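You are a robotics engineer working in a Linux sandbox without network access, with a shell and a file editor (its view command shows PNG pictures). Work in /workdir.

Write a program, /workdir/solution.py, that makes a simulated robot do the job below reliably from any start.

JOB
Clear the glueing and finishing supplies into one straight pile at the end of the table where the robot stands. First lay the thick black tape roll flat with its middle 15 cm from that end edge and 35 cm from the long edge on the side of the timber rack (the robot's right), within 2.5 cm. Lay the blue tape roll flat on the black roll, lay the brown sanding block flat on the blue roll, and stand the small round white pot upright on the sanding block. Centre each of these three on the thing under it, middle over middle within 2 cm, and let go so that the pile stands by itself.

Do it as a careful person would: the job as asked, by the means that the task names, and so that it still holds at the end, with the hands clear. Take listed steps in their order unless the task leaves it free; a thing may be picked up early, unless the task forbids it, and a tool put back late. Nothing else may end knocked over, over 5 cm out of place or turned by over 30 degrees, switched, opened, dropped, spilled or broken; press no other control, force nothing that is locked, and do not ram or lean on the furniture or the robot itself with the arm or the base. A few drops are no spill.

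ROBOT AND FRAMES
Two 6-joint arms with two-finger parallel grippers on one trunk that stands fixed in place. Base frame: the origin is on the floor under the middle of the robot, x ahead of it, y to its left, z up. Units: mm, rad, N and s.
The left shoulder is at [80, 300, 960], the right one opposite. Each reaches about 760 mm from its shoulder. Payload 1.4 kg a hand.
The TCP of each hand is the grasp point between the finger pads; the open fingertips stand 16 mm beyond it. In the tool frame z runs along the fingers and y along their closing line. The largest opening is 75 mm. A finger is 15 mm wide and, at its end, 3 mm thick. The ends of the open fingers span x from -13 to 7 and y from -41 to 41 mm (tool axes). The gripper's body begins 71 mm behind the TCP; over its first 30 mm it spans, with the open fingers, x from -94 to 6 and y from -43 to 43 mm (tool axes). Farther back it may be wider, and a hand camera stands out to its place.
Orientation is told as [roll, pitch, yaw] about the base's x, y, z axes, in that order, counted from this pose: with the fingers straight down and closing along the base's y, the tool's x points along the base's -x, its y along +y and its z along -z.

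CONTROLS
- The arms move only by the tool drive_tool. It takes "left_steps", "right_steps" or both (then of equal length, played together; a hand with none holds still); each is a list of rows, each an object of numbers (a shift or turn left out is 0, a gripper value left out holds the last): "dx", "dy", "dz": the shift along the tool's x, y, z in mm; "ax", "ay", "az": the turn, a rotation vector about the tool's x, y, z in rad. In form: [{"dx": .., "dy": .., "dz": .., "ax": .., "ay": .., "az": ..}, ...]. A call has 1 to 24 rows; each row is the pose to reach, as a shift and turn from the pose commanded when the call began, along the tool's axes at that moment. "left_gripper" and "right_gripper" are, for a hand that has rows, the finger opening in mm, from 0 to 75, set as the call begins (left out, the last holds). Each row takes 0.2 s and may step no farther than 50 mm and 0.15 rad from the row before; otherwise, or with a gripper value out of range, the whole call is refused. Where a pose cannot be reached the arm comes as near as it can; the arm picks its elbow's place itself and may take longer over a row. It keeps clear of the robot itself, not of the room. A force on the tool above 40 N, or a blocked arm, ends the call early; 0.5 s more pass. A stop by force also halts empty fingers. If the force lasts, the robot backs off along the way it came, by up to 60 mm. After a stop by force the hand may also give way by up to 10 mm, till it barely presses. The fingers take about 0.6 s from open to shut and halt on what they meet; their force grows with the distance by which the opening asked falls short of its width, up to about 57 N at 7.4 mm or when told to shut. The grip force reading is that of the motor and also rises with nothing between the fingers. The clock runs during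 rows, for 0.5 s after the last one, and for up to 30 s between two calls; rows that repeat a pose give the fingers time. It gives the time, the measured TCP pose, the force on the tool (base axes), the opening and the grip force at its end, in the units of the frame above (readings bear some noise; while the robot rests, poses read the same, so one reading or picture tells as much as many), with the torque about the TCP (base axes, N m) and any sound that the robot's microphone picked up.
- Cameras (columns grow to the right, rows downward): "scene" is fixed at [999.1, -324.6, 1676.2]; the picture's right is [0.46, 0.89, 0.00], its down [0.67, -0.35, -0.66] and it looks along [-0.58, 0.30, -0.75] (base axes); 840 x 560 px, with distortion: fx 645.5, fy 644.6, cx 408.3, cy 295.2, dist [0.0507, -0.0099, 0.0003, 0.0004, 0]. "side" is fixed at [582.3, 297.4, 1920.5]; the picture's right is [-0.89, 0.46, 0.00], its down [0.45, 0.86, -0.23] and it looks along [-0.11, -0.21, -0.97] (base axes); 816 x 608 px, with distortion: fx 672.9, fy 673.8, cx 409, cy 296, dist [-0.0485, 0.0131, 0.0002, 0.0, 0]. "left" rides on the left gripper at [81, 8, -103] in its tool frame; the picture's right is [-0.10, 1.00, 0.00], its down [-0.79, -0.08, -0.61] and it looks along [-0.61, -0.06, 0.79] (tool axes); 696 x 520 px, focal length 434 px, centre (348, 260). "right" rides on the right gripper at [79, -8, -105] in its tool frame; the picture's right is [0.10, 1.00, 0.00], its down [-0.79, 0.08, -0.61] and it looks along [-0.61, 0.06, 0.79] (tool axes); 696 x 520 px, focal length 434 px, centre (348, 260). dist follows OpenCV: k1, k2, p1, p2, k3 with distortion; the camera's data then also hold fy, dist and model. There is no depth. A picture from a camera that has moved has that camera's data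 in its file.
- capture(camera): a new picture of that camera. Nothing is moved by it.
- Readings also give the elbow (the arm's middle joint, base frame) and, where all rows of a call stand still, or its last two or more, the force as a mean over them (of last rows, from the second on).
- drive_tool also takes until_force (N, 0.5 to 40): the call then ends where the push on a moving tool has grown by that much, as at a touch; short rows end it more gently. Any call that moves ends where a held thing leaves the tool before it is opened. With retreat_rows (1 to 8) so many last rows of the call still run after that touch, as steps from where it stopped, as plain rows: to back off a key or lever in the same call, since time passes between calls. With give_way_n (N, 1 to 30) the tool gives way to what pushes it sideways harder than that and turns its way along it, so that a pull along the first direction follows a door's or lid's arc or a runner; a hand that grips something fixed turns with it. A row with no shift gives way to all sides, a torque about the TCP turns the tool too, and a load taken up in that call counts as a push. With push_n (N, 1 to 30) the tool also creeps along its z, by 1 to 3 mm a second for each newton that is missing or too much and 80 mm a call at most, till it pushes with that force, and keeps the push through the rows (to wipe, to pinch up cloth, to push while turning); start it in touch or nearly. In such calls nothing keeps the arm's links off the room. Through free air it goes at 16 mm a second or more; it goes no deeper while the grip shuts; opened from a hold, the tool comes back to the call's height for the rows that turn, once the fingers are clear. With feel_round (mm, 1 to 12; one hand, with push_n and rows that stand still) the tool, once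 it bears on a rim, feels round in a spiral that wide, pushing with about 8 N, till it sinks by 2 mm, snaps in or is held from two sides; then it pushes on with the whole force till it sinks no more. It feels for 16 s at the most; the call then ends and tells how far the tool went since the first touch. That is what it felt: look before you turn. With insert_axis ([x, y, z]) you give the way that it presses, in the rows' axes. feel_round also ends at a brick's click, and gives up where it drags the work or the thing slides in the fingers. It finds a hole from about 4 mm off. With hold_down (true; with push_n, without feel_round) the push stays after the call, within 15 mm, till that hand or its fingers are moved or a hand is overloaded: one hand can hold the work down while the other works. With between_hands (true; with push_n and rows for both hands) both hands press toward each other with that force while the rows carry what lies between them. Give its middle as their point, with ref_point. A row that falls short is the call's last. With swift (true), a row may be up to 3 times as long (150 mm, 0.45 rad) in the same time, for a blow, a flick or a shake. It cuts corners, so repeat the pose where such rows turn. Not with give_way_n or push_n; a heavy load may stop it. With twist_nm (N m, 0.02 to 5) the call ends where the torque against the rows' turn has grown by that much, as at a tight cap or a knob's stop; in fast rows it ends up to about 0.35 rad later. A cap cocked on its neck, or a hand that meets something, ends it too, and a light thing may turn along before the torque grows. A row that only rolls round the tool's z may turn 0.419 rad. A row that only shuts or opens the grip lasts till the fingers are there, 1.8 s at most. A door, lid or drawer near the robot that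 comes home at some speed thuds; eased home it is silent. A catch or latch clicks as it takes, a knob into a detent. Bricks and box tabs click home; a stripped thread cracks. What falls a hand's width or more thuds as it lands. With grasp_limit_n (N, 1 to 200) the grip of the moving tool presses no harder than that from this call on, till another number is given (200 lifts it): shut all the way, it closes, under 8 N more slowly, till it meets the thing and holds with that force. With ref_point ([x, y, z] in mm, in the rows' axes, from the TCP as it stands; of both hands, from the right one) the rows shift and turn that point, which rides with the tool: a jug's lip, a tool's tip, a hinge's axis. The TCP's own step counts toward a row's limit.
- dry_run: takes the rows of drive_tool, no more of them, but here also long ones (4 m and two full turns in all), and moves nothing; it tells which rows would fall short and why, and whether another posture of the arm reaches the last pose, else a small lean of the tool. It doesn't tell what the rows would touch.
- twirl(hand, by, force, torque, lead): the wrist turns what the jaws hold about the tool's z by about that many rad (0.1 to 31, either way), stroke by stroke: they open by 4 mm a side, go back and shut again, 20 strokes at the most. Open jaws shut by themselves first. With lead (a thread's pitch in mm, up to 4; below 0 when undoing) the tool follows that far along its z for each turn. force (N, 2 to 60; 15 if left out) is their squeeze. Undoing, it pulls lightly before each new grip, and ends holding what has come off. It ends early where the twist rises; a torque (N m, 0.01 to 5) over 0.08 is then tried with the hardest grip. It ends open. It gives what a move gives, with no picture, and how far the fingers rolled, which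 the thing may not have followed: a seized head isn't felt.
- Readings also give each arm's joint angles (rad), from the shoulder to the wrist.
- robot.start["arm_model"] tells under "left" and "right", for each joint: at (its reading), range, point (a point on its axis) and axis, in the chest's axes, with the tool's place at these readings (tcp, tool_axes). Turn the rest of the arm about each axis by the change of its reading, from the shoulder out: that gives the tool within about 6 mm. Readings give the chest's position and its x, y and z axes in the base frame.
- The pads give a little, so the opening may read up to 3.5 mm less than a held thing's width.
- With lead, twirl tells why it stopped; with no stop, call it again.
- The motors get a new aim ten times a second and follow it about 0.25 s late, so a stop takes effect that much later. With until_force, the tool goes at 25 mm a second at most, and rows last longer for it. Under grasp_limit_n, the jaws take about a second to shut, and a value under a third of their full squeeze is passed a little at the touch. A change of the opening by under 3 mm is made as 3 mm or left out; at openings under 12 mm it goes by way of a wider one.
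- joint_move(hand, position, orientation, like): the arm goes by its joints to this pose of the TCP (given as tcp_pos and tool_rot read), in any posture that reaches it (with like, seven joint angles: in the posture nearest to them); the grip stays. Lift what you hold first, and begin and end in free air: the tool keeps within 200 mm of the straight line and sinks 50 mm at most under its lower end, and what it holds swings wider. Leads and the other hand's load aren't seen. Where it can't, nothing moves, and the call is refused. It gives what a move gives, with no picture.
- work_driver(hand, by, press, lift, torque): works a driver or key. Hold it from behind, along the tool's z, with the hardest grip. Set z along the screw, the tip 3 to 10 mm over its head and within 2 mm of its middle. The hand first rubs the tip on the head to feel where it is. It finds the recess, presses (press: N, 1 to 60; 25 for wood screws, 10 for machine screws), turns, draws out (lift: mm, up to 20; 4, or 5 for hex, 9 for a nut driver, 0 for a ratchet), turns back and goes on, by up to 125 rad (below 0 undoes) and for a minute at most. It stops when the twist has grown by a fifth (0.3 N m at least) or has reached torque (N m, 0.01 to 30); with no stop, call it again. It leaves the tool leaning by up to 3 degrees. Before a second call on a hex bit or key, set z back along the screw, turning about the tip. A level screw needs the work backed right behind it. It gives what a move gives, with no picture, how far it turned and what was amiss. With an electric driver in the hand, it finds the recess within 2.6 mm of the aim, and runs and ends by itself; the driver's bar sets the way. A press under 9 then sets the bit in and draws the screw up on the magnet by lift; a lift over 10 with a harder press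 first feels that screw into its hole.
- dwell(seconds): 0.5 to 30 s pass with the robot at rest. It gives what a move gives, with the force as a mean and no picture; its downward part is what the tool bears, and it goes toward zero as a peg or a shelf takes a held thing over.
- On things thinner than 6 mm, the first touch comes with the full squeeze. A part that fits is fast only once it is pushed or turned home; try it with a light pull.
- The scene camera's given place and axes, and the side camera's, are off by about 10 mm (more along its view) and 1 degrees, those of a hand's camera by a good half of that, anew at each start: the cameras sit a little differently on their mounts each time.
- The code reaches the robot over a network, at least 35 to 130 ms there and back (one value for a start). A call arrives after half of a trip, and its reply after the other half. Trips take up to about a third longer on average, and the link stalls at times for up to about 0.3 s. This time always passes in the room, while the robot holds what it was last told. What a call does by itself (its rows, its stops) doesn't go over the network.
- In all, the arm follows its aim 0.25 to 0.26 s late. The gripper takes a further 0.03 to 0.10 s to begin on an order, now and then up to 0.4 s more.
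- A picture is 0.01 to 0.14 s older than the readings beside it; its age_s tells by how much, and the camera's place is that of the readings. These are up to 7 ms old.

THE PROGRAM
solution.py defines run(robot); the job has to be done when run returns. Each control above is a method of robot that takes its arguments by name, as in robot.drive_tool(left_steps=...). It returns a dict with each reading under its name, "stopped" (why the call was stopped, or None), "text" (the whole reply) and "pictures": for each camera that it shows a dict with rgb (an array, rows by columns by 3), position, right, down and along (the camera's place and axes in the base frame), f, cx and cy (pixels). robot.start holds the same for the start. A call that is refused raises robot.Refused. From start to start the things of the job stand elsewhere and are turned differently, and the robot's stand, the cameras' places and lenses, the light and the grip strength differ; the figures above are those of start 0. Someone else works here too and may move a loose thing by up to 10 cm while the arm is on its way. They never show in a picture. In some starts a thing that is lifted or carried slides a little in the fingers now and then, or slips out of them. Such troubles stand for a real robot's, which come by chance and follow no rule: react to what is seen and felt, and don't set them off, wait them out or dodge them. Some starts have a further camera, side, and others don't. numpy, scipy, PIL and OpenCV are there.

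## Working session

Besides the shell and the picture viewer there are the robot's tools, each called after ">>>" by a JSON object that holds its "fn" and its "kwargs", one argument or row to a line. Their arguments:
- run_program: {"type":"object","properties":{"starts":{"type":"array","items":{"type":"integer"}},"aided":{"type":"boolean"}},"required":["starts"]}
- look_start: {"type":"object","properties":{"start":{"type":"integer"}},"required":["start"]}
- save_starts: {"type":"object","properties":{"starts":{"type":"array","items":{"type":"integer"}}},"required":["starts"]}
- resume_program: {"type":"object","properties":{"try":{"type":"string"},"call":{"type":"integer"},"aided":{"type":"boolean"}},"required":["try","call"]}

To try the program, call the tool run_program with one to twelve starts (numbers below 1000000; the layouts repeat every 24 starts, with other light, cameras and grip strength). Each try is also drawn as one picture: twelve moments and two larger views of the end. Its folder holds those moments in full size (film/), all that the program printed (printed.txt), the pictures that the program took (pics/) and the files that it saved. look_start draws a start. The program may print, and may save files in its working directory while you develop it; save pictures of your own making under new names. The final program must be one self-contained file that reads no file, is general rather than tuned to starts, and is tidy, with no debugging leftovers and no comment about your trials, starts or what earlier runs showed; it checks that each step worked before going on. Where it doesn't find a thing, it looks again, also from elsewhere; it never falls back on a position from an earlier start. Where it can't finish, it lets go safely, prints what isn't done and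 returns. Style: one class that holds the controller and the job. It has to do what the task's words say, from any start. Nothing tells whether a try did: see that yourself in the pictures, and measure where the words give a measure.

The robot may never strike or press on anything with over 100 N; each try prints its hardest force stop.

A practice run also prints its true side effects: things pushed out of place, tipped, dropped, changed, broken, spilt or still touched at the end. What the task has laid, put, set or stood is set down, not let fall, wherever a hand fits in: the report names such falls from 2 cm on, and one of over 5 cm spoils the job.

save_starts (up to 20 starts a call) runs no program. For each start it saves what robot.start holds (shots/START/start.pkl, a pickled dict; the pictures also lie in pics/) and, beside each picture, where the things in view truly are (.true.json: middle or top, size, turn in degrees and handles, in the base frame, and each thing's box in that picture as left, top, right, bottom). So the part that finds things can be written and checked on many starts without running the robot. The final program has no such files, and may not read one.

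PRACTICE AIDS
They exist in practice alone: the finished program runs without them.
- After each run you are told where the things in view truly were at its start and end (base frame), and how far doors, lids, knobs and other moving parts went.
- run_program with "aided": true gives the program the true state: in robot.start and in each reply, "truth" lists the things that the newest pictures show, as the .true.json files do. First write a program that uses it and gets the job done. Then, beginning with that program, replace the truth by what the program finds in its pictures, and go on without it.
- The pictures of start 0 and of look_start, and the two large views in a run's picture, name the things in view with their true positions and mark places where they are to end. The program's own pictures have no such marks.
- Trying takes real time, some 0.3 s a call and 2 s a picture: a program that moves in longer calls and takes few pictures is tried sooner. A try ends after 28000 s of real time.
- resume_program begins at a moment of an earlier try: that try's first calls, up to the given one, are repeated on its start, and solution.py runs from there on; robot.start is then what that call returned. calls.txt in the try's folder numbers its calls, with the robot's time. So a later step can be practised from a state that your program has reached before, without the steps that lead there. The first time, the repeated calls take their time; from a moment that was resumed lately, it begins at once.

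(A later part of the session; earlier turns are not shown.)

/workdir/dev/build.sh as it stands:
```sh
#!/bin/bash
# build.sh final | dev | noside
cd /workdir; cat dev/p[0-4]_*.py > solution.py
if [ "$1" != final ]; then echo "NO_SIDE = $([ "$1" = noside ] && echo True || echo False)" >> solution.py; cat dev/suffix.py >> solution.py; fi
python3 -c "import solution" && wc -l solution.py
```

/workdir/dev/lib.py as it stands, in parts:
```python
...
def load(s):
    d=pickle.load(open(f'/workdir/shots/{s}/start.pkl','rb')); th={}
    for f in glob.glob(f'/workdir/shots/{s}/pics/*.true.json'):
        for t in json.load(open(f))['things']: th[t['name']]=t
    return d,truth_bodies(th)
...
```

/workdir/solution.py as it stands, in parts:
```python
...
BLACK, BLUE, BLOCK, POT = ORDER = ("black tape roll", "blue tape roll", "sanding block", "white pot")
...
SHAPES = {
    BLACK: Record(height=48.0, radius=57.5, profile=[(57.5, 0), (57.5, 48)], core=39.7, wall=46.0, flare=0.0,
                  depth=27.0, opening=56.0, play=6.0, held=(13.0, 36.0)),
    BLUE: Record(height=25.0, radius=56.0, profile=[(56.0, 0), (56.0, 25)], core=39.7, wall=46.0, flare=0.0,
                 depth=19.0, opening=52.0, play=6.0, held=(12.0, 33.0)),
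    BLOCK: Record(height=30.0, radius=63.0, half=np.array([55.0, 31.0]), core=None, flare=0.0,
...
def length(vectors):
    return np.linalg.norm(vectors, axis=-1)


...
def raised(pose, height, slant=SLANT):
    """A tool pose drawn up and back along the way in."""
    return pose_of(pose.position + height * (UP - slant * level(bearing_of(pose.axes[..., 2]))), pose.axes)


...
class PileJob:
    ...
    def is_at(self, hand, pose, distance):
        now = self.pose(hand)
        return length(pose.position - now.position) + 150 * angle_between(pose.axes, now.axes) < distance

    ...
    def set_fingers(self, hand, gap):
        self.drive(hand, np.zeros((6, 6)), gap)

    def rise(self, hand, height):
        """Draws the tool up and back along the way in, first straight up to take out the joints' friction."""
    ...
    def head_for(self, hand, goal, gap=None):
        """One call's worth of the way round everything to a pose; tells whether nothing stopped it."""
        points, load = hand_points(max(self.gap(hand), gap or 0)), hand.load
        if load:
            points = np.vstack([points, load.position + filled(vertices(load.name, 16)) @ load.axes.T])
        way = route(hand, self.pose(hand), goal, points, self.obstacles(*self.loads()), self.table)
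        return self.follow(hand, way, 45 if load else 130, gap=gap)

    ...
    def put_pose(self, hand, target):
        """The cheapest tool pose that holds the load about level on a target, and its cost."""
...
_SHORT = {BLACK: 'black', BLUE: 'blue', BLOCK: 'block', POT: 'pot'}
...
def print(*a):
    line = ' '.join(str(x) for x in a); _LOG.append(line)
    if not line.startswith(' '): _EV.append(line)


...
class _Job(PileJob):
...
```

>>> {"fn": "run_program", "kwargs": {
  "starts": [70,71,72,73,74,75,76,77,78,80,81,82],
  "aided": true
}}

```text
start 70: the program ran to its end; ended at 234 s after 224 calls; force stops 0; side effects: none; picture: runs/020_start70/film.png
truly, at the start (base frame, mm): duct tape middle [655.0, -112.0, 924.0], turned -56.0 degrees; near table end top [540.0, 40.0, 900.0], turned -90.0 degrees; masking tape middle [661.0, 140.0, 912.0], turned -126.0 degrees; sanding block middle [443.0, 124.0, 915.0], turned 0.0 degrees; glue pot middle [584.0, -296.0, 923.0], turned 114.0 degrees; number 5 battery pack middle [539.0, 296.0, 925.0], turned 80.0 degrees; cordless screwdriver middle [536.0, 279.0, 1039.0], turned 80.0 degrees; cordless screwdriver trigger middle [541.0, 305.0, 1046.0], slid to -0.0 (shut 0.0, open 8.0); cordless screwdriver direction switch middle [533.0, 289.0, 1065.0], slid to 5.0 (shut -5.0, open 5.0); cordless screwdriver clutch ring middle [549.0, 350.0, 1098.0], turned to 270.0 degrees (shut 0.0, open 270.0); cordless screwdriver gear switch middle [538.0, 288.0, 1130.0], slid to 0.0 (shut 0.0, open 11.0); cordless screwdriver chuck middle [555.0, 387.0, 1098.0], turned to 0.0 degrees (shut 0.0, open 360.0)
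truly, at the end (base frame, mm): duct tape middle [555.0, -56.0, 924.0], turned -41.0 degrees; near table end top [540.0, 40.0, 900.0], turned -90.0 degrees; masking tape middle [554.0, -57.0, 960.0], turned -153.0 degrees; sanding block middle [556.0, -57.0, 988.0], turned 24.0 degrees; glue pot middle [557.0, -54.0, 1026.0], turned 142.0 degrees; cordless screwdriver direction switch middle [533.0, 289.0, 1065.0], slid to 5.0 (shut -5.0, open 5.0); cordless screwdriver middle [536.0, 279.0, 1039.0], turned 80.0 degrees; cordless screwdriver gear switch middle [538.0, 288.0, 1130.0], slid to 0.0 (shut 0.0, open 11.0); cordless screwdriver trigger middle [541.0, 305.0, 1046.0], slid to -0.0 (shut 0.0, open 8.0); cordless screwdriver clutch ring middle [549.0, 350.0, 1098.0], turned to 270.0 degrees (shut 0.0, open 270.0); cordless screwdriver chuck middle [555.0, 387.0, 1098.0], turned to 0.0 degrees (shut 0.0, open 360.0); number 5 battery pack middle [539.0, 296.0, 925.0], turned 80.0 degrees
truly, parts that move: cordless screwdriver trigger slides from 0 (shut) to 8 (open) mm: -0 at the start, -0 to -0 on the way, -0 at the end; cordless screwdriver direction switch slides from -5 (shut) to 5 (open) mm: 5 at the start, 5 to 5 on the way, 5 at the end; cordless screwdriver clutch ring turns from 0 (shut) to 270 (open) degrees: 270 at the start, 270 to 270 on the way, 270 at the end; cordless screwdriver gear switch slides from 0 (shut) to 11 (open) mm: 0 at the start, 0 to 0 on the way, 0 at the end; cordless screwdriver chuck turns from 0 (shut) to 360 (open) degrees: 0 at the start, 0 to 0 on the way, 0 at the end
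black right c0.3; block left c1.8; blue left c0.6; block right c0.4; pot right c0.2; The pile stands.

start 71: the program ran to its end; ended at 236 s after 223 calls; force stops 0; side effects: none; picture: runs/020_start71/film.png
truly, at the start (base frame, mm): duct tape middle [562.0, 4.0, 924.0], turned -152.0 degrees; near table end top [590.0, 190.0, 900.0], turned -90.0 degrees; masking tape middle [713.0, 267.0, 912.0], turned 74.0 degrees; sanding block middle [506.0, 222.0, 915.0], turned 0.0 degrees; glue pot middle [564.0, -182.0, 923.0], turned 112.0 degrees; number 5 battery pack middle [589.0, 446.0, 925.0], turned 80.0 degrees; cordless screwdriver middle [586.0, 429.0, 1039.0], turned 80.0 degrees; cordless screwdriver direction switch middle [583.0, 439.0, 1065.0], slid to 5.0 (shut -5.0, open 5.0); cordless screwdriver gear switch middle [588.0, 438.0, 1130.0], slid to 0.0 (shut 0.0, open 11.0); cordless screwdriver clutch ring middle [599.0, 500.0, 1098.0], turned to 270.0 degrees (shut 0.0, open 270.0); cordless screwdriver chuck middle [605.0, 537.0, 1098.0], turned to 0.0 degrees (shut 0.0, open 360.0)
truly, at the end (base frame, mm): duct tape middle [595.0, 95.0, 924.0], turned -142.0 degrees; near table end top [590.0, 190.0, 900.0], turned -90.0 degrees; masking tape middle [596.0, 93.0, 960.0], turned 59.0 degrees; sanding block middle [600.0, 90.0, 988.0], turned -15.0 degrees; glue pot middle [602.0, 90.0, 1026.0], turned 132.0 degrees; cordless screwdriver middle [586.0, 429.0, 1039.0], turned 80.0 degrees; cordless screwdriver direction switch middle [583.0, 439.0, 1065.0], slid to 5.0 (shut -5.0, open 5.0); cordless screwdriver gear switch middle [588.0, 438.0, 1130.0], slid to 0.0 (shut 0.0, open 11.0); cordless screwdriver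 trigger middle [591.0, 455.0, 1046.0], slid to -0.0 (shut 0.0, open 8.0); cordless screwdriver clutch ring middle [599.0, 500.0, 1098.0], turned to 270.0 degrees (shut 0.0, open 270.0); number 5 battery pack middle [589.0, 446.0, 925.0], turned 80.0 degrees; cordless screwdriver chuck middle [605.0, 537.0, 1098.0], turned to 0.0 degrees (shut 0.0, open 360.0)
truly, parts that move: cordless screwdriver direction switch slides from -5 (shut) to 5 (open) mm: 5 at the start, 5 to 5 on the way, 5 at the end; cordless screwdriver gear switch slides from 0 (shut) to 11 (open) mm: 0 at the start, 0 to 0 on the way, 0 at the end; cordless screwdriver clutch ring turns from 0 (shut) to 270 (open) degrees: 270 at the start, 270 to 270 on the way, 270 at the end; cordless screwdriver chuck turns from 0 (shut) to 360 (open) degrees: 0 at the start, 0 to 0 on the way, 0 at the end; cordless screwdriver trigger slides from 0 (shut) to 8 (open) mm: -0 at the start, -0 to -0 on the way, -0 at the end
black left c0.2; blue left c1.3; block left c0.3; pot right c1.8; pot left c0.5; The pile stands.

start 72: the program ran to its end; ended at 196 s after 180 calls; force stops 0; side effects: none; picture: runs/020_start72/film.png
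truly, at the start (base frame, mm): duct tape middle [623.0, -88.0, 924.0], turned -122.0 degrees; near table end top [540.0, 90.0, 900.0], turned -90.0 degrees; masking tape middle [649.0, 159.0, 912.0], turned -76.0 degrees; sanding block middle [499.0, 176.0, 915.0], turned 0.0 degrees; glue pot middle [447.0, -295.0, 923.0], turned -55.0 degrees; number 5 battery pack middle [539.0, 346.0, 925.0], turned 80.0 degrees; cordless screwdriver middle [536.0, 329.0, 1039.0], turned 80.0 degrees; cordless screwdriver trigger middle [541.0, 355.0, 1046.0], slid to -0.0 (shut 0.0, open 8.0); cordless screwdriver direction switch middle [533.0, 339.0, 1065.0], slid to 5.0 (shut -5.0, open 5.0); cordless screwdriver clutch ring middle [549.0, 400.0, 1098.0], turned to 270.0 degrees (shut 0.0, open 270.0); cordless screwdriver gear switch middle [538.0, 338.0, 1130.0], slid to 0.0 (shut 0.0, open 11.0); cordless screwdriver chuck middle [555.0, 437.0, 1098.0], turned to 0.0 degrees (shut 0.0, open 360.0)
truly, at the end (base frame, mm): duct tape middle [552.0, -6.0, 924.0], turned -123.0 degrees; near table end top [540.0, 90.0, 900.0], turned -90.0 degrees; masking tape middle [553.0, -8.0, 960.0], turned -122.0 degrees; sanding block middle [555.0, -14.0, 988.0], turned -24.0 degrees; glue pot middle [557.0, -11.0, 1026.0], turned -21.0 degrees; cordless screwdriver direction switch middle [533.0, 339.0, 1065.0], slid to 5.0 (shut -5.0, open 5.0); cordless screwdriver middle [536.0, 329.0, 1039.0], turned 80.0 degrees; cordless screwdriver gear switch middle [538.0, 338.0, 1130.0], slid to 0.0 (shut 0.0, open 11.0); cordless screwdriver trigger middle [541.0, 355.0, 1046.0], slid to -0.0 (shut 0.0, open 8.0); cordless screwdriver clutch ring middle [549.0, 400.0, 1098.0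], turned to 270.0 degrees (shut 0.0, open 270.0); number 5 battery pack middle [539.0, 346.0, 925.0], turned 80.0 degrees; cordless screwdriver chuck middle [555.0, 437.0, 1098.0], turned to 0.0 degrees (shut 0.0, open 360.0)
truly, parts that move: cordless screwdriver trigger slides from 0 (shut) to 8 (open) mm: -0 at the start, -0 to -0 on the way, -0 at the end; cordless screwdriver direction switch slides from -5 (shut) to 5 (open) mm: 5 at the start, 5 to 5 on the way, 5 at the end; cordless screwdriver clutch ring turns from 0 (shut) to 270 (open) degrees: 270 at the start, 270 to 270 on the way, 270 at the end; cordless screwdriver gear switch slides from 0 (shut) to 11 (open) mm: 0 at the start, 0 to 0 on the way, 0 at the end; cordless screwdriver chuck turns from 0 (shut) to 360 (open) degrees: 0 at the start, 0 to 0 on the way, 0 at the end
black right c0.2; blue left c0.4; block left c0.3; pot right c0.3; The pile stands.

start 73: the program ran to its end; ended at 232 s after 217 calls; force stops 0; side effects: none; picture: runs/020_start73/film.png
truly, at the start (base frame, mm): duct tape middle [652.0, -57.0, 924.0], turned -150.0 degrees; near table end top [540.0, 90.0, 900.0], turned -90.0 degrees; masking tape middle [658.0, 150.0, 912.0], turned -90.0 degrees; sanding block middle [523.0, 225.0, 915.0], turned 0.0 degrees; glue pot middle [512.0, -229.0, 923.0], turned -7.0 degrees; number 5 battery pack middle [539.0, 346.0, 925.0], turned 80.0 degrees; cordless screwdriver middle [536.0, 329.0, 1039.0], turned 80.0 degrees; cordless screwdriver trigger middle [541.0, 355.0, 1046.0], slid to -0.0 (shut 0.0, open 8.0); cordless screwdriver direction switch middle [533.0, 339.0, 1065.0], slid to 5.0 (shut -5.0, open 5.0); cordless screwdriver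 clutch ring middle [549.0, 400.0, 1098.0], turned to 270.0 degrees (shut 0.0, open 270.0); cordless screwdriver gear switch middle [538.0, 338.0, 1130.0], slid to 0.0 (shut 0.0, open 11.0); cordless screwdriver chuck middle [555.0, 437.0, 1098.0], turned to 0.0 degrees (shut 0.0, open 360.0)
truly, at the end (base frame, mm): duct tape middle [552.0, -8.0, 924.0], turned -124.0 degrees; near table end top [540.0, 90.0, 900.0], turned -90.0 degrees; masking tape middle [551.0, -9.0, 960.0], turned -115.0 degrees; sanding block middle [553.0, -11.0, 988.0], turned -32.0 degrees; glue pot middle [554.0, -9.0, 1026.0], turned 12.0 degrees; cordless screwdriver direction switch middle [533.0, 339.0, 1065.0], slid to 5.0 (shut -5.0, open 5.0); cordless screwdriver middle [536.0, 329.0, 1039.0], turned 80.0 degrees; cordless screwdriver gear switch middle [538.0, 338.0, 1130.0], slid to 0.0 (shut 0.0, open 11.0); cordless screwdriver trigger middle [541.0, 355.0, 1046.0], slid to -0.0 (shut 0.0, open 8.0); cordless screwdriver clutch ring middle [549.0, 400.0, 1098.0], turned to 270.0 degrees (shut 0.0, open 270.0); number 5 battery pack middle [539.0, 346.0, 925.0], turned 80.0 degrees; cordless screwdriver chuck middle [555.0, 437.0, 1098.0], turned to 0.0 degrees (shut 0.0, open 360.0)
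truly, parts that move: cordless screwdriver trigger slides from 0 (shut) to 8 (open) mm: -0 at the start, -0 to -0 on the way, -0 at the end; cordless screwdriver direction switch slides from -5 (shut) to 5 (open) mm: 5 at the start, 5 to 5 on the way, 5 at the end; cordless screwdriver clutch ring turns from 0 (shut) to 270 (open) degrees: 270 at the start, 270 to 270 on the way, 270 at the end; cordless screwdriver gear switch slides from 0 (shut) to 11 (open) mm: 0 at the start, 0 to 0 on the way, 0 at the end; cordless screwdriver chuck turns from 0 (shut) to 360 (open) degrees: 0 at the start, 0 to 0 on the way, 0 at the end
black right c0.4; The black tape roll slipped out of the fingers.; PUT False; black right c0.3; blue left c0.3; block left c2.4; pot right c0.3; The pile stands.

start 74: the program ran to its end; ended at 191 s after 176 calls; force stops 0; side effects: none; picture: runs/020_start74/film.png
truly, at the start (base frame, mm): duct tape middle [665.0, -170.0, 924.0], turned 101.0 degrees; near table end top [540.0, 90.0, 900.0], turned -90.0 degrees; masking tape middle [641.0, 190.0, 912.0], turned -152.0 degrees; sanding block middle [473.0, 222.0, 915.0], turned 0.0 degrees; glue pot middle [514.0, -198.0, 923.0], turned -94.0 degrees; number 5 battery pack middle [539.0, 346.0, 925.0], turned 80.0 degrees; cordless screwdriver middle [536.0, 329.0, 1039.0], turned 80.0 degrees; cordless screwdriver trigger middle [541.0, 355.0, 1046.0], slid to -0.0 (shut 0.0, open 8.0); cordless screwdriver direction switch middle [533.0, 339.0, 1065.0], slid to 5.0 (shut -5.0, open 5.0); cordless screwdriver clutch ring middle [549.0, 400.0, 1098.0], turned to 270.0 degrees (shut 0.0, open 270.0); cordless screwdriver gear switch middle [538.0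, 338.0, 1130.0], slid to 0.0 (shut 0.0, open 11.0); cordless screwdriver chuck middle [555.0, 437.0, 1098.0], turned to 0.0 degrees (shut 0.0, open 360.0)
truly, at the end (base frame, mm): duct tape middle [553.0, -6.0, 924.0], turned 97.0 degrees; near table end top [540.0, 90.0, 900.0], turned -90.0 degrees; masking tape middle [552.0, -9.0, 960.0], turned 177.0 degrees; sanding block middle [561.0, -11.0, 988.0], turned -32.0 degrees; glue pot middle [562.0, -7.0, 1026.0], turned -81.0 degrees; cordless screwdriver direction switch middle [533.0, 339.0, 1065.0], slid to 5.0 (shut -5.0, open 5.0); cordless screwdriver middle [536.0, 329.0, 1039.0], turned 80.0 degrees; cordless screwdriver gear switch middle [538.0, 338.0, 1130.0], slid to 0.0 (shut 0.0, open 11.0); cordless screwdriver trigger middle [541.0, 355.0, 1046.0], slid to -0.0 (shut 0.0, open 8.0); cordless screwdriver clutch ring middle [549.0, 400.0, 1098.0], turned to 270.0 degrees (shut 0.0, open 270.0); number 5 battery pack middle [539.0, 346.0, 925.0], turned 80.0 degrees; cordless screwdriver chuck middle [555.0, 437.0, 1098.0], turned to 0.0 degrees (shut 0.0, open 360.0)
truly, parts that move: cordless screwdriver trigger slides from 0 (shut) to 8 (open) mm: -0 at the start, -0 to -0 on the way, -0 at the end; cordless screwdriver direction switch slides from -5 (shut) to 5 (open) mm: 5 at the start, 5 to 5 on the way, 5 at the end; cordless screwdriver clutch ring turns from 0 (shut) to 270 (open) degrees: 270 at the start, 270 to 270 on the way, 270 at the end; cordless screwdriver gear switch slides from 0 (shut) to 11 (open) mm: 0 at the start, 0 to 0 on the way, 0 at the end; cordless screwdriver chuck turns from 0 (shut) to 360 (open) degrees: 0 at the start, 0 to 0 on the way, 0 at the end
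black right c0.5; blue left c0.2; block left c0.4; pot right c0.3; The pile stands.

start 75: the program ran to its end; ended at 184 s after 178 calls; force stops 0; side effects: none; picture: runs/020_start75/film.png
truly, at the start (base frame, mm): duct tape middle [644.0, -201.0, 924.0], turned -119.0 degrees; near table end top [540.0, 90.0, 900.0], turned -90.0 degrees; masking tape middle [636.0, 200.0, 912.0], turned -2.0 degrees; sanding block middle [477.0, 118.0, 915.0], turned 0.0 degrees; glue pot middle [486.0, -297.0, 923.0], turned -120.0 degrees; number 5 battery pack middle [539.0, 346.0, 925.0], turned 80.0 degrees; cordless screwdriver middle [536.0, 329.0, 1039.0], turned 80.0 degrees; cordless screwdriver trigger middle [541.0, 355.0, 1046.0], slid to -0.0 (shut 0.0, open 8.0); cordless screwdriver direction switch middle [533.0, 339.0, 1065.0], slid to 5.0 (shut -5.0, open 5.0); cordless screwdriver clutch ring middle [549.0, 400.0, 1098.0], turned to 270.0 degrees (shut 0.0, open 270.0); cordless screwdriver gear switch middle [538.0, 338.0, 1130.0], slid to 0.0 (shut 0.0, open 11.0); cordless screwdriver chuck middle [555.0, 437.0, 1098.0], turned to 0.0 degrees (shut 0.0, open 360.0)
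truly, at the end (base frame, mm): duct tape middle [550.0, -7.0, 924.0], turned -95.0 degrees; near table end top [540.0, 90.0, 900.0], turned -90.0 degrees; masking tape middle [553.0, -8.0, 960.0], turned -33.0 degrees; sanding block middle [557.0, -10.0, 988.0], turned -24.0 degrees; glue pot middle [558.0, -8.0, 1026.0], turned -101.0 degrees; cordless screwdriver direction switch middle [533.0, 339.0, 1065.0], slid to 5.0 (shut -5.0, open 5.0); cordless screwdriver middle [536.0, 329.0, 1039.0], turned 80.0 degrees; cordless screwdriver gear switch middle [538.0, 338.0, 1130.0], slid to 0.0 (shut 0.0, open 11.0); cordless screwdriver trigger middle [541.0, 355.0, 1046.0], slid to -0.0 (shut 0.0, open 8.0); cordless screwdriver clutch ring middle [549.0, 400.0, 1098.0], turned to 270.0 degrees (shut 0.0, open 270.0); number 5 battery pack middle [539.0, 346.0, 925.0], turned 80.0 degrees; cordless screwdriver chuck middle [555.0, 437.0, 1098.0], turned to 0.0 degrees (shut 0.0, open 360.0)
truly, parts that move: cordless screwdriver trigger slides from 0 (shut) to 8 (open) mm: -0 at the start, -0 to -0 on the way, -0 at the end; cordless screwdriver direction switch slides from -5 (shut) to 5 (open) mm: 5 at the start, 5 to 5 on the way, 5 at the end; cordless screwdriver clutch ring turns from 0 (shut) to 270 (open) degrees: 270 at the start, 270 to 270 on the way, 270 at the end; cordless screwdriver gear switch slides from 0 (shut) to 11 (open) mm: 0 at the start, 0 to 0 on the way, 0 at the end; cordless screwdriver chuck turns from 0 (shut) to 360 (open) degrees: 0 at the start, 0 to 0 on the way, 0 at the end
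black right c0.2; blue left c0.2; block left c0.3; pot right c0.3; The pile stands.

start 76: the program ran to its end; ended at 223 s after 213 calls; force stops 0; side effects: none; picture: runs/020_start76/film.png
truly, at the start (base frame, mm): duct tape middle [638.0, -43.0, 924.0], turned -7.0 degrees; near table end top [540.0, 90.0, 900.0], turned -90.0 degrees; masking tape middle [638.0, 139.0, 912.0], turned 98.0 degrees; sanding block middle [479.0, 238.0, 915.0], turned 0.0 degrees; glue pot middle [578.0, -181.0, 923.0], turned 107.0 degrees; number 5 battery pack middle [539.0, 346.0, 925.0], turned 80.0 degrees; cordless screwdriver middle [536.0, 329.0, 1039.0], turned 80.0 degrees; cordless screwdriver direction switch middle [533.0, 339.0, 1065.0], slid to 5.0 (shut -5.0, open 5.0); cordless screwdriver clutch ring middle [549.0, 400.0, 1098.0], turned to 270.0 degrees (shut 0.0, open 270.0); cordless screwdriver gear switch middle [538.0, 338.0, 1130.0], slid to 0.0 (shut 0.0, open 11.0); cordless screwdriver chuck middle [555.0, 437.0, 1098.0], turned to 0.0 degrees (shut 0.0, open 360.0)
truly, at the end (base frame, mm): duct tape middle [551.0, -8.0, 924.0], turned 1.0 degrees; near table end top [540.0, 90.0, 900.0], turned -90.0 degrees; masking tape middle [553.0, -12.0, 960.0], turned 75.0 degrees; sanding block middle [556.0, -15.0, 988.0], turned -32.0 degrees; glue pot middle [560.0, -13.0, 1026.0], turned 121.0 degrees; cordless screwdriver direction switch middle [533.0, 339.0, 1065.0], slid to 5.0 (shut -5.0, open 5.0); cordless screwdriver middle [536.0, 329.0, 1039.0], turned 80.0 degrees; cordless screwdriver gear switch middle [538.0, 338.0, 1130.0], slid to 0.0 (shut 0.0, open 11.0); cordless screwdriver clutch ring middle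 [549.0, 400.0, 1098.0], turned to 270.0 degrees (shut 0.0, open 270.0); cordless screwdriver chuck middle [555.0, 437.0, 1098.0], turned to 0.0 degrees (shut 0.0, open 360.0); number 5 battery pack middle [539.0, 346.0, 925.0], turned 80.0 degrees
truly, parts that move: cordless screwdriver direction switch slides from -5 (shut) to 5 (open) mm: 5 at the start, 5 to 5 on the way, 5 at the end; cordless screwdriver clutch ring turns from 0 (shut) to 270 (open) degrees: 270 at the start, 270 to 270 on the way, 270 at the end; cordless screwdriver gear switch slides from 0 (shut) to 11 (open) mm: 0 at the start, 0 to 0 on the way, 0 at the end; cordless screwdriver chuck turns from 0 (shut) to 360 (open) degrees: 0 at the start, 0 to 0 on the way, 0 at the end; cordless screwdriver trigger slides from 0 (shut) to 8 (open) mm: -0 at the start, -0 to -0 on the way, -0 at the end
black right c0.2; The black tape roll slipped out of the fingers.; PUT False; black right c0.4; blue left c0.3; block left c0.5; pot right c0.2; The pile stands.

start 77: the program ran to its end; ended at 205 s after 194 calls; force stops 0; side effects: none; picture: runs/020_start77/film.png
truly, at the start (base frame, mm): duct tape middle [658.0, -115.0, 924.0], turned -146.0 degrees; near table end top [540.0, 90.0, 900.0], turned -90.0 degrees; masking tape middle [663.0, 186.0, 912.0], turned 47.0 degrees; sanding block middle [501.0, 153.0, 915.0], turned 0.0 degrees; glue pot middle [511.0, -167.0, 923.0], turned 4.0 degrees; number 5 battery pack middle [539.0, 346.0, 925.0], turned 80.0 degrees; cordless screwdriver middle [536.0, 329.0, 1039.0], turned 80.0 degrees; cordless screwdriver trigger middle [541.0, 355.0, 1046.0], slid to -0.0 (shut 0.0, open 8.0); cordless screwdriver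 direction switch middle [533.0, 339.0, 1065.0], slid to 5.0 (shut -5.0, open 5.0); cordless screwdriver clutch ring middle [549.0, 400.0, 1098.0], turned to 270.0 degrees (shut 0.0, open 270.0); cordless screwdriver gear switch middle [538.0, 338.0, 1130.0], slid to 0.0 (shut 0.0, open 11.0); cordless screwdriver chuck middle [555.0, 437.0, 1098.0], turned to 0.0 degrees (shut 0.0, open 360.0)
truly, at the end (base frame, mm): duct tape middle [551.0, -8.0, 924.0], turned -135.0 degrees; near table end top [540.0, 90.0, 900.0], turned -90.0 degrees; masking tape middle [549.0, -6.0, 960.0], turned 41.0 degrees; sanding block middle [551.0, -9.0, 988.0], turned -22.0 degrees; glue pot middle [551.0, -6.0, 1026.0], turned 9.0 degrees; cordless screwdriver direction switch middle [533.0, 339.0, 1065.0], slid to 5.0 (shut -5.0, open 5.0); cordless screwdriver middle [536.0, 329.0, 1039.0], turned 80.0 degrees; cordless screwdriver gear switch middle [538.0, 338.0, 1130.0], slid to 0.0 (shut 0.0, open 11.0); cordless screwdriver trigger middle [541.0, 355.0, 1046.0], slid to -0.0 (shut 0.0, open 8.0); cordless screwdriver clutch ring middle [549.0, 400.0, 1098.0], turned to 270.0 degrees (shut 0.0, open 270.0); number 5 battery pack middle [539.0, 346.0, 925.0], turned 80.0 degrees; cordless screwdriver chuck middle [555.0, 437.0, 1098.0], turned to 0.0 degrees (shut 0.0, open 360.0)
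truly, parts that move: cordless screwdriver trigger slides from 0 (shut) to 8 (open) mm: -0 at the start, -0 to -0 on the way, -0 at the end; cordless screwdriver direction switch slides from -5 (shut) to 5 (open) mm: 5 at the start, 5 to 5 on the way, 5 at the end; cordless screwdriver clutch ring turns from 0 (shut) to 270 (open) degrees: 270 at the start, 270 to 270 on the way, 270 at the end; cordless screwdriver gear switch slides from 0 (shut) to 11 (open) mm: 0 at the start, 0 to 0 on the way, 0 at the end; cordless screwdriver chuck turns from 0 (shut) to 360 (open) degrees: 0 at the start, 0 to 0 on the way, 0 at the end
black right c0.7; blue left c0.6; block left c0.3; pot right c0.3; The pile stands.

start 78: the program ran to its end; ended at 185 s after 183 calls; force stops 0; side effects: none; picture: runs/020_start78/film.png
truly, at the start (base frame, mm): duct tape middle [608.0, -191.0, 924.0], turned -2.0 degrees; near table end top [540.0, 140.0, 900.0], turned -90.0 degrees; masking tape middle [669.0, 240.0, 912.0], turned -14.0 degrees; sanding block middle [530.0, 145.0, 915.0], turned 0.0 degrees; glue pot middle [438.0, -171.0, 923.0], turned 158.0 degrees; number 5 battery pack middle [539.0, 396.0, 925.0], turned 80.0 degrees; cordless screwdriver middle [536.0, 379.0, 1039.0], turned 80.0 degrees; cordless screwdriver direction switch middle [533.0, 389.0, 1065.0], slid to 5.0 (shut -5.0, open 5.0); cordless screwdriver gear switch middle [538.0, 388.0, 1130.0], slid to 0.0 (shut 0.0, open 11.0); cordless screwdriver clutch ring middle [549.0, 450.0, 1098.0], turned to 270.0 degrees (shut 0.0, open 270.0); cordless screwdriver chuck middle [555.0, 487.0, 1098.0], turned to 0.0 degrees (shut 0.0, open 360.0)
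truly, at the end (base frame, mm): duct tape middle [553.0, 44.0, 924.0], turned 11.0 degrees; near table end top [540.0, 140.0, 900.0], turned -90.0 degrees; masking tape middle [555.0, 42.0, 960.0], turned -32.0 degrees; sanding block middle [559.0, 40.0, 988.0], turned -23.0 degrees; glue pot middle [559.0, 41.0, 1026.0], turned -170.0 degrees; cordless screwdriver middle [536.0, 379.0, 1039.0], turned 80.0 degrees; cordless screwdriver direction switch middle [533.0, 389.0, 1065.0], slid to 5.0 (shut -5.0, open 5.0); cordless screwdriver gear switch middle [538.0, 388.0, 1130.0], slid to 0.0 (shut 0.0, open 11.0); cordless screwdriver trigger middle [541.0, 405.0, 1046.0], slid to -0.0 (shut 0.0, open 8.0); cordless screwdriver clutch ring middle [549.0, 450.0, 1098.0], turned to 270.0 degrees (shut 0.0, open 270.0); number 5 battery pack middle [539.0, 396.0, 925.0], turned 80.0 degrees; cordless screwdriver chuck middle [555.0, 487.0, 1098.0], turned to 0.0 degrees (shut 0.0, open 360.0)
truly, parts that move: cordless screwdriver direction switch slides from -5 (shut) to 5 (open) mm: 5 at the start, 5 to 5 on the way, 5 at the end; cordless screwdriver gear switch slides from 0 (shut) to 11 (open) mm: 0 at the start, 0 to 0 on the way, 0 at the end; cordless screwdriver clutch ring turns from 0 (shut) to 270 (open) degrees: 270 at the start, 270 to 270 on the way, 270 at the end; cordless screwdriver chuck turns from 0 (shut) to 360 (open) degrees: 0 at the start, 0 to 0 on the way, 0 at the end; cordless screwdriver trigger slides from 0 (shut) to 8 (open) mm: -0 at the start, -0 to -0 on the way, -0 at the end
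black right c0.2; blue left c0.2; block left c1.9; pot left c0.2; The pile stands.

start 80: the program ran to its end; ended at 256 s after 242 calls; force stops 0; side effects: none; picture: runs/020_start80/film.png
truly, at the start (base frame, mm): duct tape middle [662.0, -123.0, 924.0], turned -18.0 degrees; near table end top [540.0, 40.0, 900.0], turned -90.0 degrees; masking tape middle [668.0, 96.0, 912.0], turned -169.0 degrees; sanding block middle [474.0, 126.0, 915.0], turned 0.0 degrees; glue pot middle [491.0, -283.0, 923.0], turned 28.0 degrees; number 5 battery pack middle [539.0, 296.0, 925.0], turned 80.0 degrees; cordless screwdriver trigger middle [541.0, 305.0, 1046.0], slid to -0.0 (shut 0.0, open 8.0); cordless screwdriver middle [536.0, 279.0, 1039.0], turned 80.0 degrees; cordless screwdriver direction switch middle [533.0, 289.0, 1065.0], slid to 5.0 (shut -5.0, open 5.0); cordless screwdriver clutch ring middle [549.0, 350.0, 1098.0], turned to 270.0 degrees (shut 0.0, open 270.0); cordless screwdriver gear switch middle [538.0, 288.0, 1130.0], slid to 0.0 (shut 0.0, open 11.0); cordless screwdriver chuck middle [555.0, 387.0, 1098.0], turned to 0.0 degrees (shut 0.0, open 360.0)
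truly, at the end (base frame, mm): duct tape middle [554.0, -61.0, 924.0], turned -8.0 degrees; near table end top [540.0, 40.0, 900.0], turned -90.0 degrees; masking tape middle [556.0, -63.0, 960.0], turned -167.0 degrees; sanding block middle [562.0, -62.0, 988.0], turned 24.0 degrees; glue pot middle [565.0, -59.0, 1026.0], turned 37.0 degrees; cordless screwdriver direction switch middle [533.0, 289.0, 1065.0], slid to 5.0 (shut -5.0, open 5.0); cordless screwdriver middle [536.0, 279.0, 1039.0], turned 80.0 degrees; cordless screwdriver gear switch middle [538.0, 288.0, 1130.0], slid to 0.0 (shut 0.0, open 11.0); cordless screwdriver trigger middle [541.0, 305.0, 1046.0], slid to -0.0 (shut 0.0, open 8.0); cordless screwdriver clutch ring middle [549.0, 350.0, 1098.0], turned to 270.0 degrees (shut 0.0, open 270.0); cordless screwdriver chuck middle [555.0, 387.0, 1098.0], turned to 0.0 degrees (shut 0.0, open 360.0); number 5 battery pack middle [539.0, 296.0, 925.0], turned 80.0 degrees
truly, parts that move: cordless screwdriver trigger slides from 0 (shut) to 8 (open) mm: -0 at the start, -0 to -0 on the way, -0 at the end; cordless screwdriver direction switch slides from -5 (shut) to 5 (open) mm: 5 at the start, 5 to 5 on the way, 5 at the end; cordless screwdriver clutch ring turns from 0 (shut) to 270 (open) degrees: 270 at the start, 270 to 270 on the way, 270 at the end; cordless screwdriver gear switch slides from 0 (shut) to 11 (open) mm: 0 at the start, 0 to 0 on the way, 0 at the end; cordless screwdriver chuck turns from 0 (shut) to 360 (open) degrees: 0 at the start, 0 to 0 on the way, 0 at the end
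black right c0.2; block left c1.7; blue left c0.4; block right c0.4; pot right c0.2; The pile stands.

start 81: the program ran to its end; ended at 229 s after 213 calls; force stops 0; side effects: none; picture: runs/020_start81/film.png
truly, at the start (base frame, mm): duct tape middle [693.0, -120.0, 924.0], turned 114.0 degrees; near table end top [590.0, 90.0, 900.0], turned -90.0 degrees; masking tape middle [692.0, 153.0, 912.0], turned 174.0 degrees; sanding block middle [549.0, 231.0, 915.0], turned 0.0 degrees; glue pot middle [554.0, -243.0, 923.0], turned 98.0 degrees; number 5 battery pack middle [589.0, 346.0, 925.0], turned 80.0 degrees; cordless screwdriver middle [586.0, 329.0, 1039.0], turned 80.0 degrees; cordless screwdriver direction switch middle [583.0, 339.0, 1065.0], slid to 5.0 (shut -5.0, open 5.0); cordless screwdriver clutch ring middle [599.0, 400.0, 1098.0], turned to 270.0 degrees (shut 0.0, open 270.0); cordless screwdriver gear switch middle [588.0, 338.0, 1130.0], slid to 0.0 (shut 0.0, open 11.0); cordless screwdriver chuck middle [605.0, 437.0, 1098.0], turned to 0.0 degrees (shut 0.0, open 360.0)
truly, at the end (base frame, mm): duct tape middle [596.0, -11.0, 924.0], turned 108.0 degrees; near table end top [590.0, 90.0, 900.0], turned -90.0 degrees; masking tape middle [599.0, -14.0, 960.0], turned 135.0 degrees; sanding block middle [598.0, -15.0, 988.0], turned -31.0 degrees; glue pot middle [600.0, -12.0, 1026.0], turned 108.0 degrees; cordless screwdriver direction switch middle [583.0, 339.0, 1065.0], slid to 5.0 (shut -5.0, open 5.0); cordless screwdriver middle [586.0, 329.0, 1039.0], turned 80.0 degrees; cordless screwdriver gear switch middle [588.0, 338.0, 1130.0], slid to 0.0 (shut 0.0, open 11.0); cordless screwdriver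 clutch ring middle [599.0, 400.0, 1098.0], turned to 270.0 degrees (shut 0.0, open 270.0); number 5 battery pack middle [589.0, 346.0, 925.0], turned 80.0 degrees; cordless screwdriver chuck middle [605.0, 437.0, 1098.0], turned to 0.0 degrees (shut 0.0, open 360.0)
truly, parts that move: cordless screwdriver direction switch slides from -5 (shut) to 5 (open) mm: 5 at the start, 5 to 5 on the way, 5 at the end; cordless screwdriver clutch ring turns from 0 (shut) to 270 (open) degrees: 270 at the start, 270 to 270 on the way, 270 at the end; cordless screwdriver gear switch slides from 0 (shut) to 11 (open) mm: 0 at the start, 0 to 0 on the way, 0 at the end; cordless screwdriver chuck turns from 0 (shut) to 360 (open) degrees: 0 at the start, 0 to 0 on the way, 0 at the end
black right c0.6; blue left c1.3; block left c1.0; pot right c0.5; The pile stands.

start 82: the program ran to its end; ended at 203 s after 196 calls; force stops 0; side effects: none; picture: runs/020_start82/film.png
truly, at the start (base frame, mm): duct tape middle [629.0, -272.0, 924.0], turned 179.0 degrees; near table end top [540.0, 40.0, 900.0], turned -90.0 degrees; masking tape middle [669.0, 140.0, 912.0], turned -102.0 degrees; sanding block middle [443.0, 116.0, 915.0], turned 0.0 degrees; glue pot middle [459.0, -292.0, 923.0], turned -7.0 degrees; number 5 battery pack middle [539.0, 296.0, 925.0], turned 80.0 degrees; cordless screwdriver middle [536.0, 279.0, 1039.0], turned 80.0 degrees; cordless screwdriver trigger middle [541.0, 305.0, 1046.0], slid to -0.0 (shut 0.0, open 8.0); cordless screwdriver direction switch middle [533.0, 289.0, 1065.0], slid to 5.0 (shut -5.0, open 5.0); cordless screwdriver clutch ring middle [549.0, 350.0, 1098.0], turned to 270.0 degrees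 (shut 0.0, open 270.0); cordless screwdriver gear switch middle [538.0, 288.0, 1130.0], slid to 0.0 (shut 0.0, open 11.0); cordless screwdriver chuck middle [555.0, 387.0, 1098.0], turned to 0.0 degrees (shut 0.0, open 360.0)
truly, at the end (base frame, mm): duct tape middle [550.0, -55.0, 924.0], turned -154.0 degrees; near table end top [540.0, 40.0, 900.0], turned -90.0 degrees; masking tape middle [552.0, -58.0, 960.0], turned -132.0 degrees; sanding block middle [556.0, -61.0, 988.0], turned -38.0 degrees; glue pot middle [559.0, -57.0, 1026.0], turned 6.0 degrees; cordless screwdriver direction switch middle [533.0, 289.0, 1065.0], slid to 5.0 (shut -5.0, open 5.0); cordless screwdriver middle [536.0, 279.0, 1039.0], turned 80.0 degrees; cordless screwdriver gear switch middle [538.0, 288.0, 1130.0], slid to 0.0 (shut 0.0, open 11.0); cordless screwdriver trigger middle [541.0, 305.0, 1046.0], slid to -0.0 (shut 0.0, open 8.0); cordless screwdriver clutch ring middle [549.0, 350.0, 1098.0], turned to 270.0 degrees (shut 0.0, open 270.0); cordless screwdriver chuck middle [555.0, 387.0, 1098.0], turned to 0.0 degrees (shut 0.0, open 360.0); number 5 battery pack middle [539.0, 296.0, 925.0], turned 80.0 degrees
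truly, parts that move: cordless screwdriver trigger slides from 0 (shut) to 8 (open) mm: -0 at the start, -0 to -0 on the way, -0 at the end; cordless screwdriver direction switch slides from -5 (shut) to 5 (open) mm: 5 at the start, 5 to 5 on the way, 5 at the end; cordless screwdriver clutch ring turns from 0 (shut) to 270 (open) degrees: 270 at the start, 270 to 270 on the way, 270 at the end; cordless screwdriver gear switch slides from 0 (shut) to 11 (open) mm: 0 at the start, 0 to 0 on the way, 0 at the end; cordless screwdriver chuck turns from 0 (shut) to 360 (open) degrees: 0 at the start, 0 to 0 on the way, 0 at the end
black right c0.2; blue left c1.3; block left c0.4; pot right c0.2; The pile stands.
```

```bash
cd /workdir/dev && cat > drop.py <<'E'


_DROPS = {BLUE: (52, 95), BLOCK: (50, 90)}
_old_put = _Job.put
def _put(s, hand, target, below=()):
    name = hand.load.name; done = vars(s).setdefault('dropped', [])
    if below and name in _DROPS and name not in done:
        done.append(name); rng = np.random.default_rng(int(abs(s.readings['left_tcp_pos'][0]) * 1000))
        way = (s.things[name].position - target.position) * [1, 1, 0]; d = rng.uniform(*_DROPS[name])
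        aim = raised(s.put_pose(hand, target)[0], 12, 0); aim.position = aim.position + d * way / length(way)
        for _ in range(3):
            if not s.is_at(hand, aim, 10): s.head_for(hand, aim)
        s.set_fingers(hand, SHAPES[name].opening); s.rise(hand, 12)
        print('DROP %s %.0f' % (_SHORT[name], d))
        del s.things[name]; hand.load = None
        return False
    return _old_put(s, hand, target, below)
_Job.put = _put
E
./build.sh noside && cat drop.py >> ../solution.py
```

```text
1529 solution.py
```

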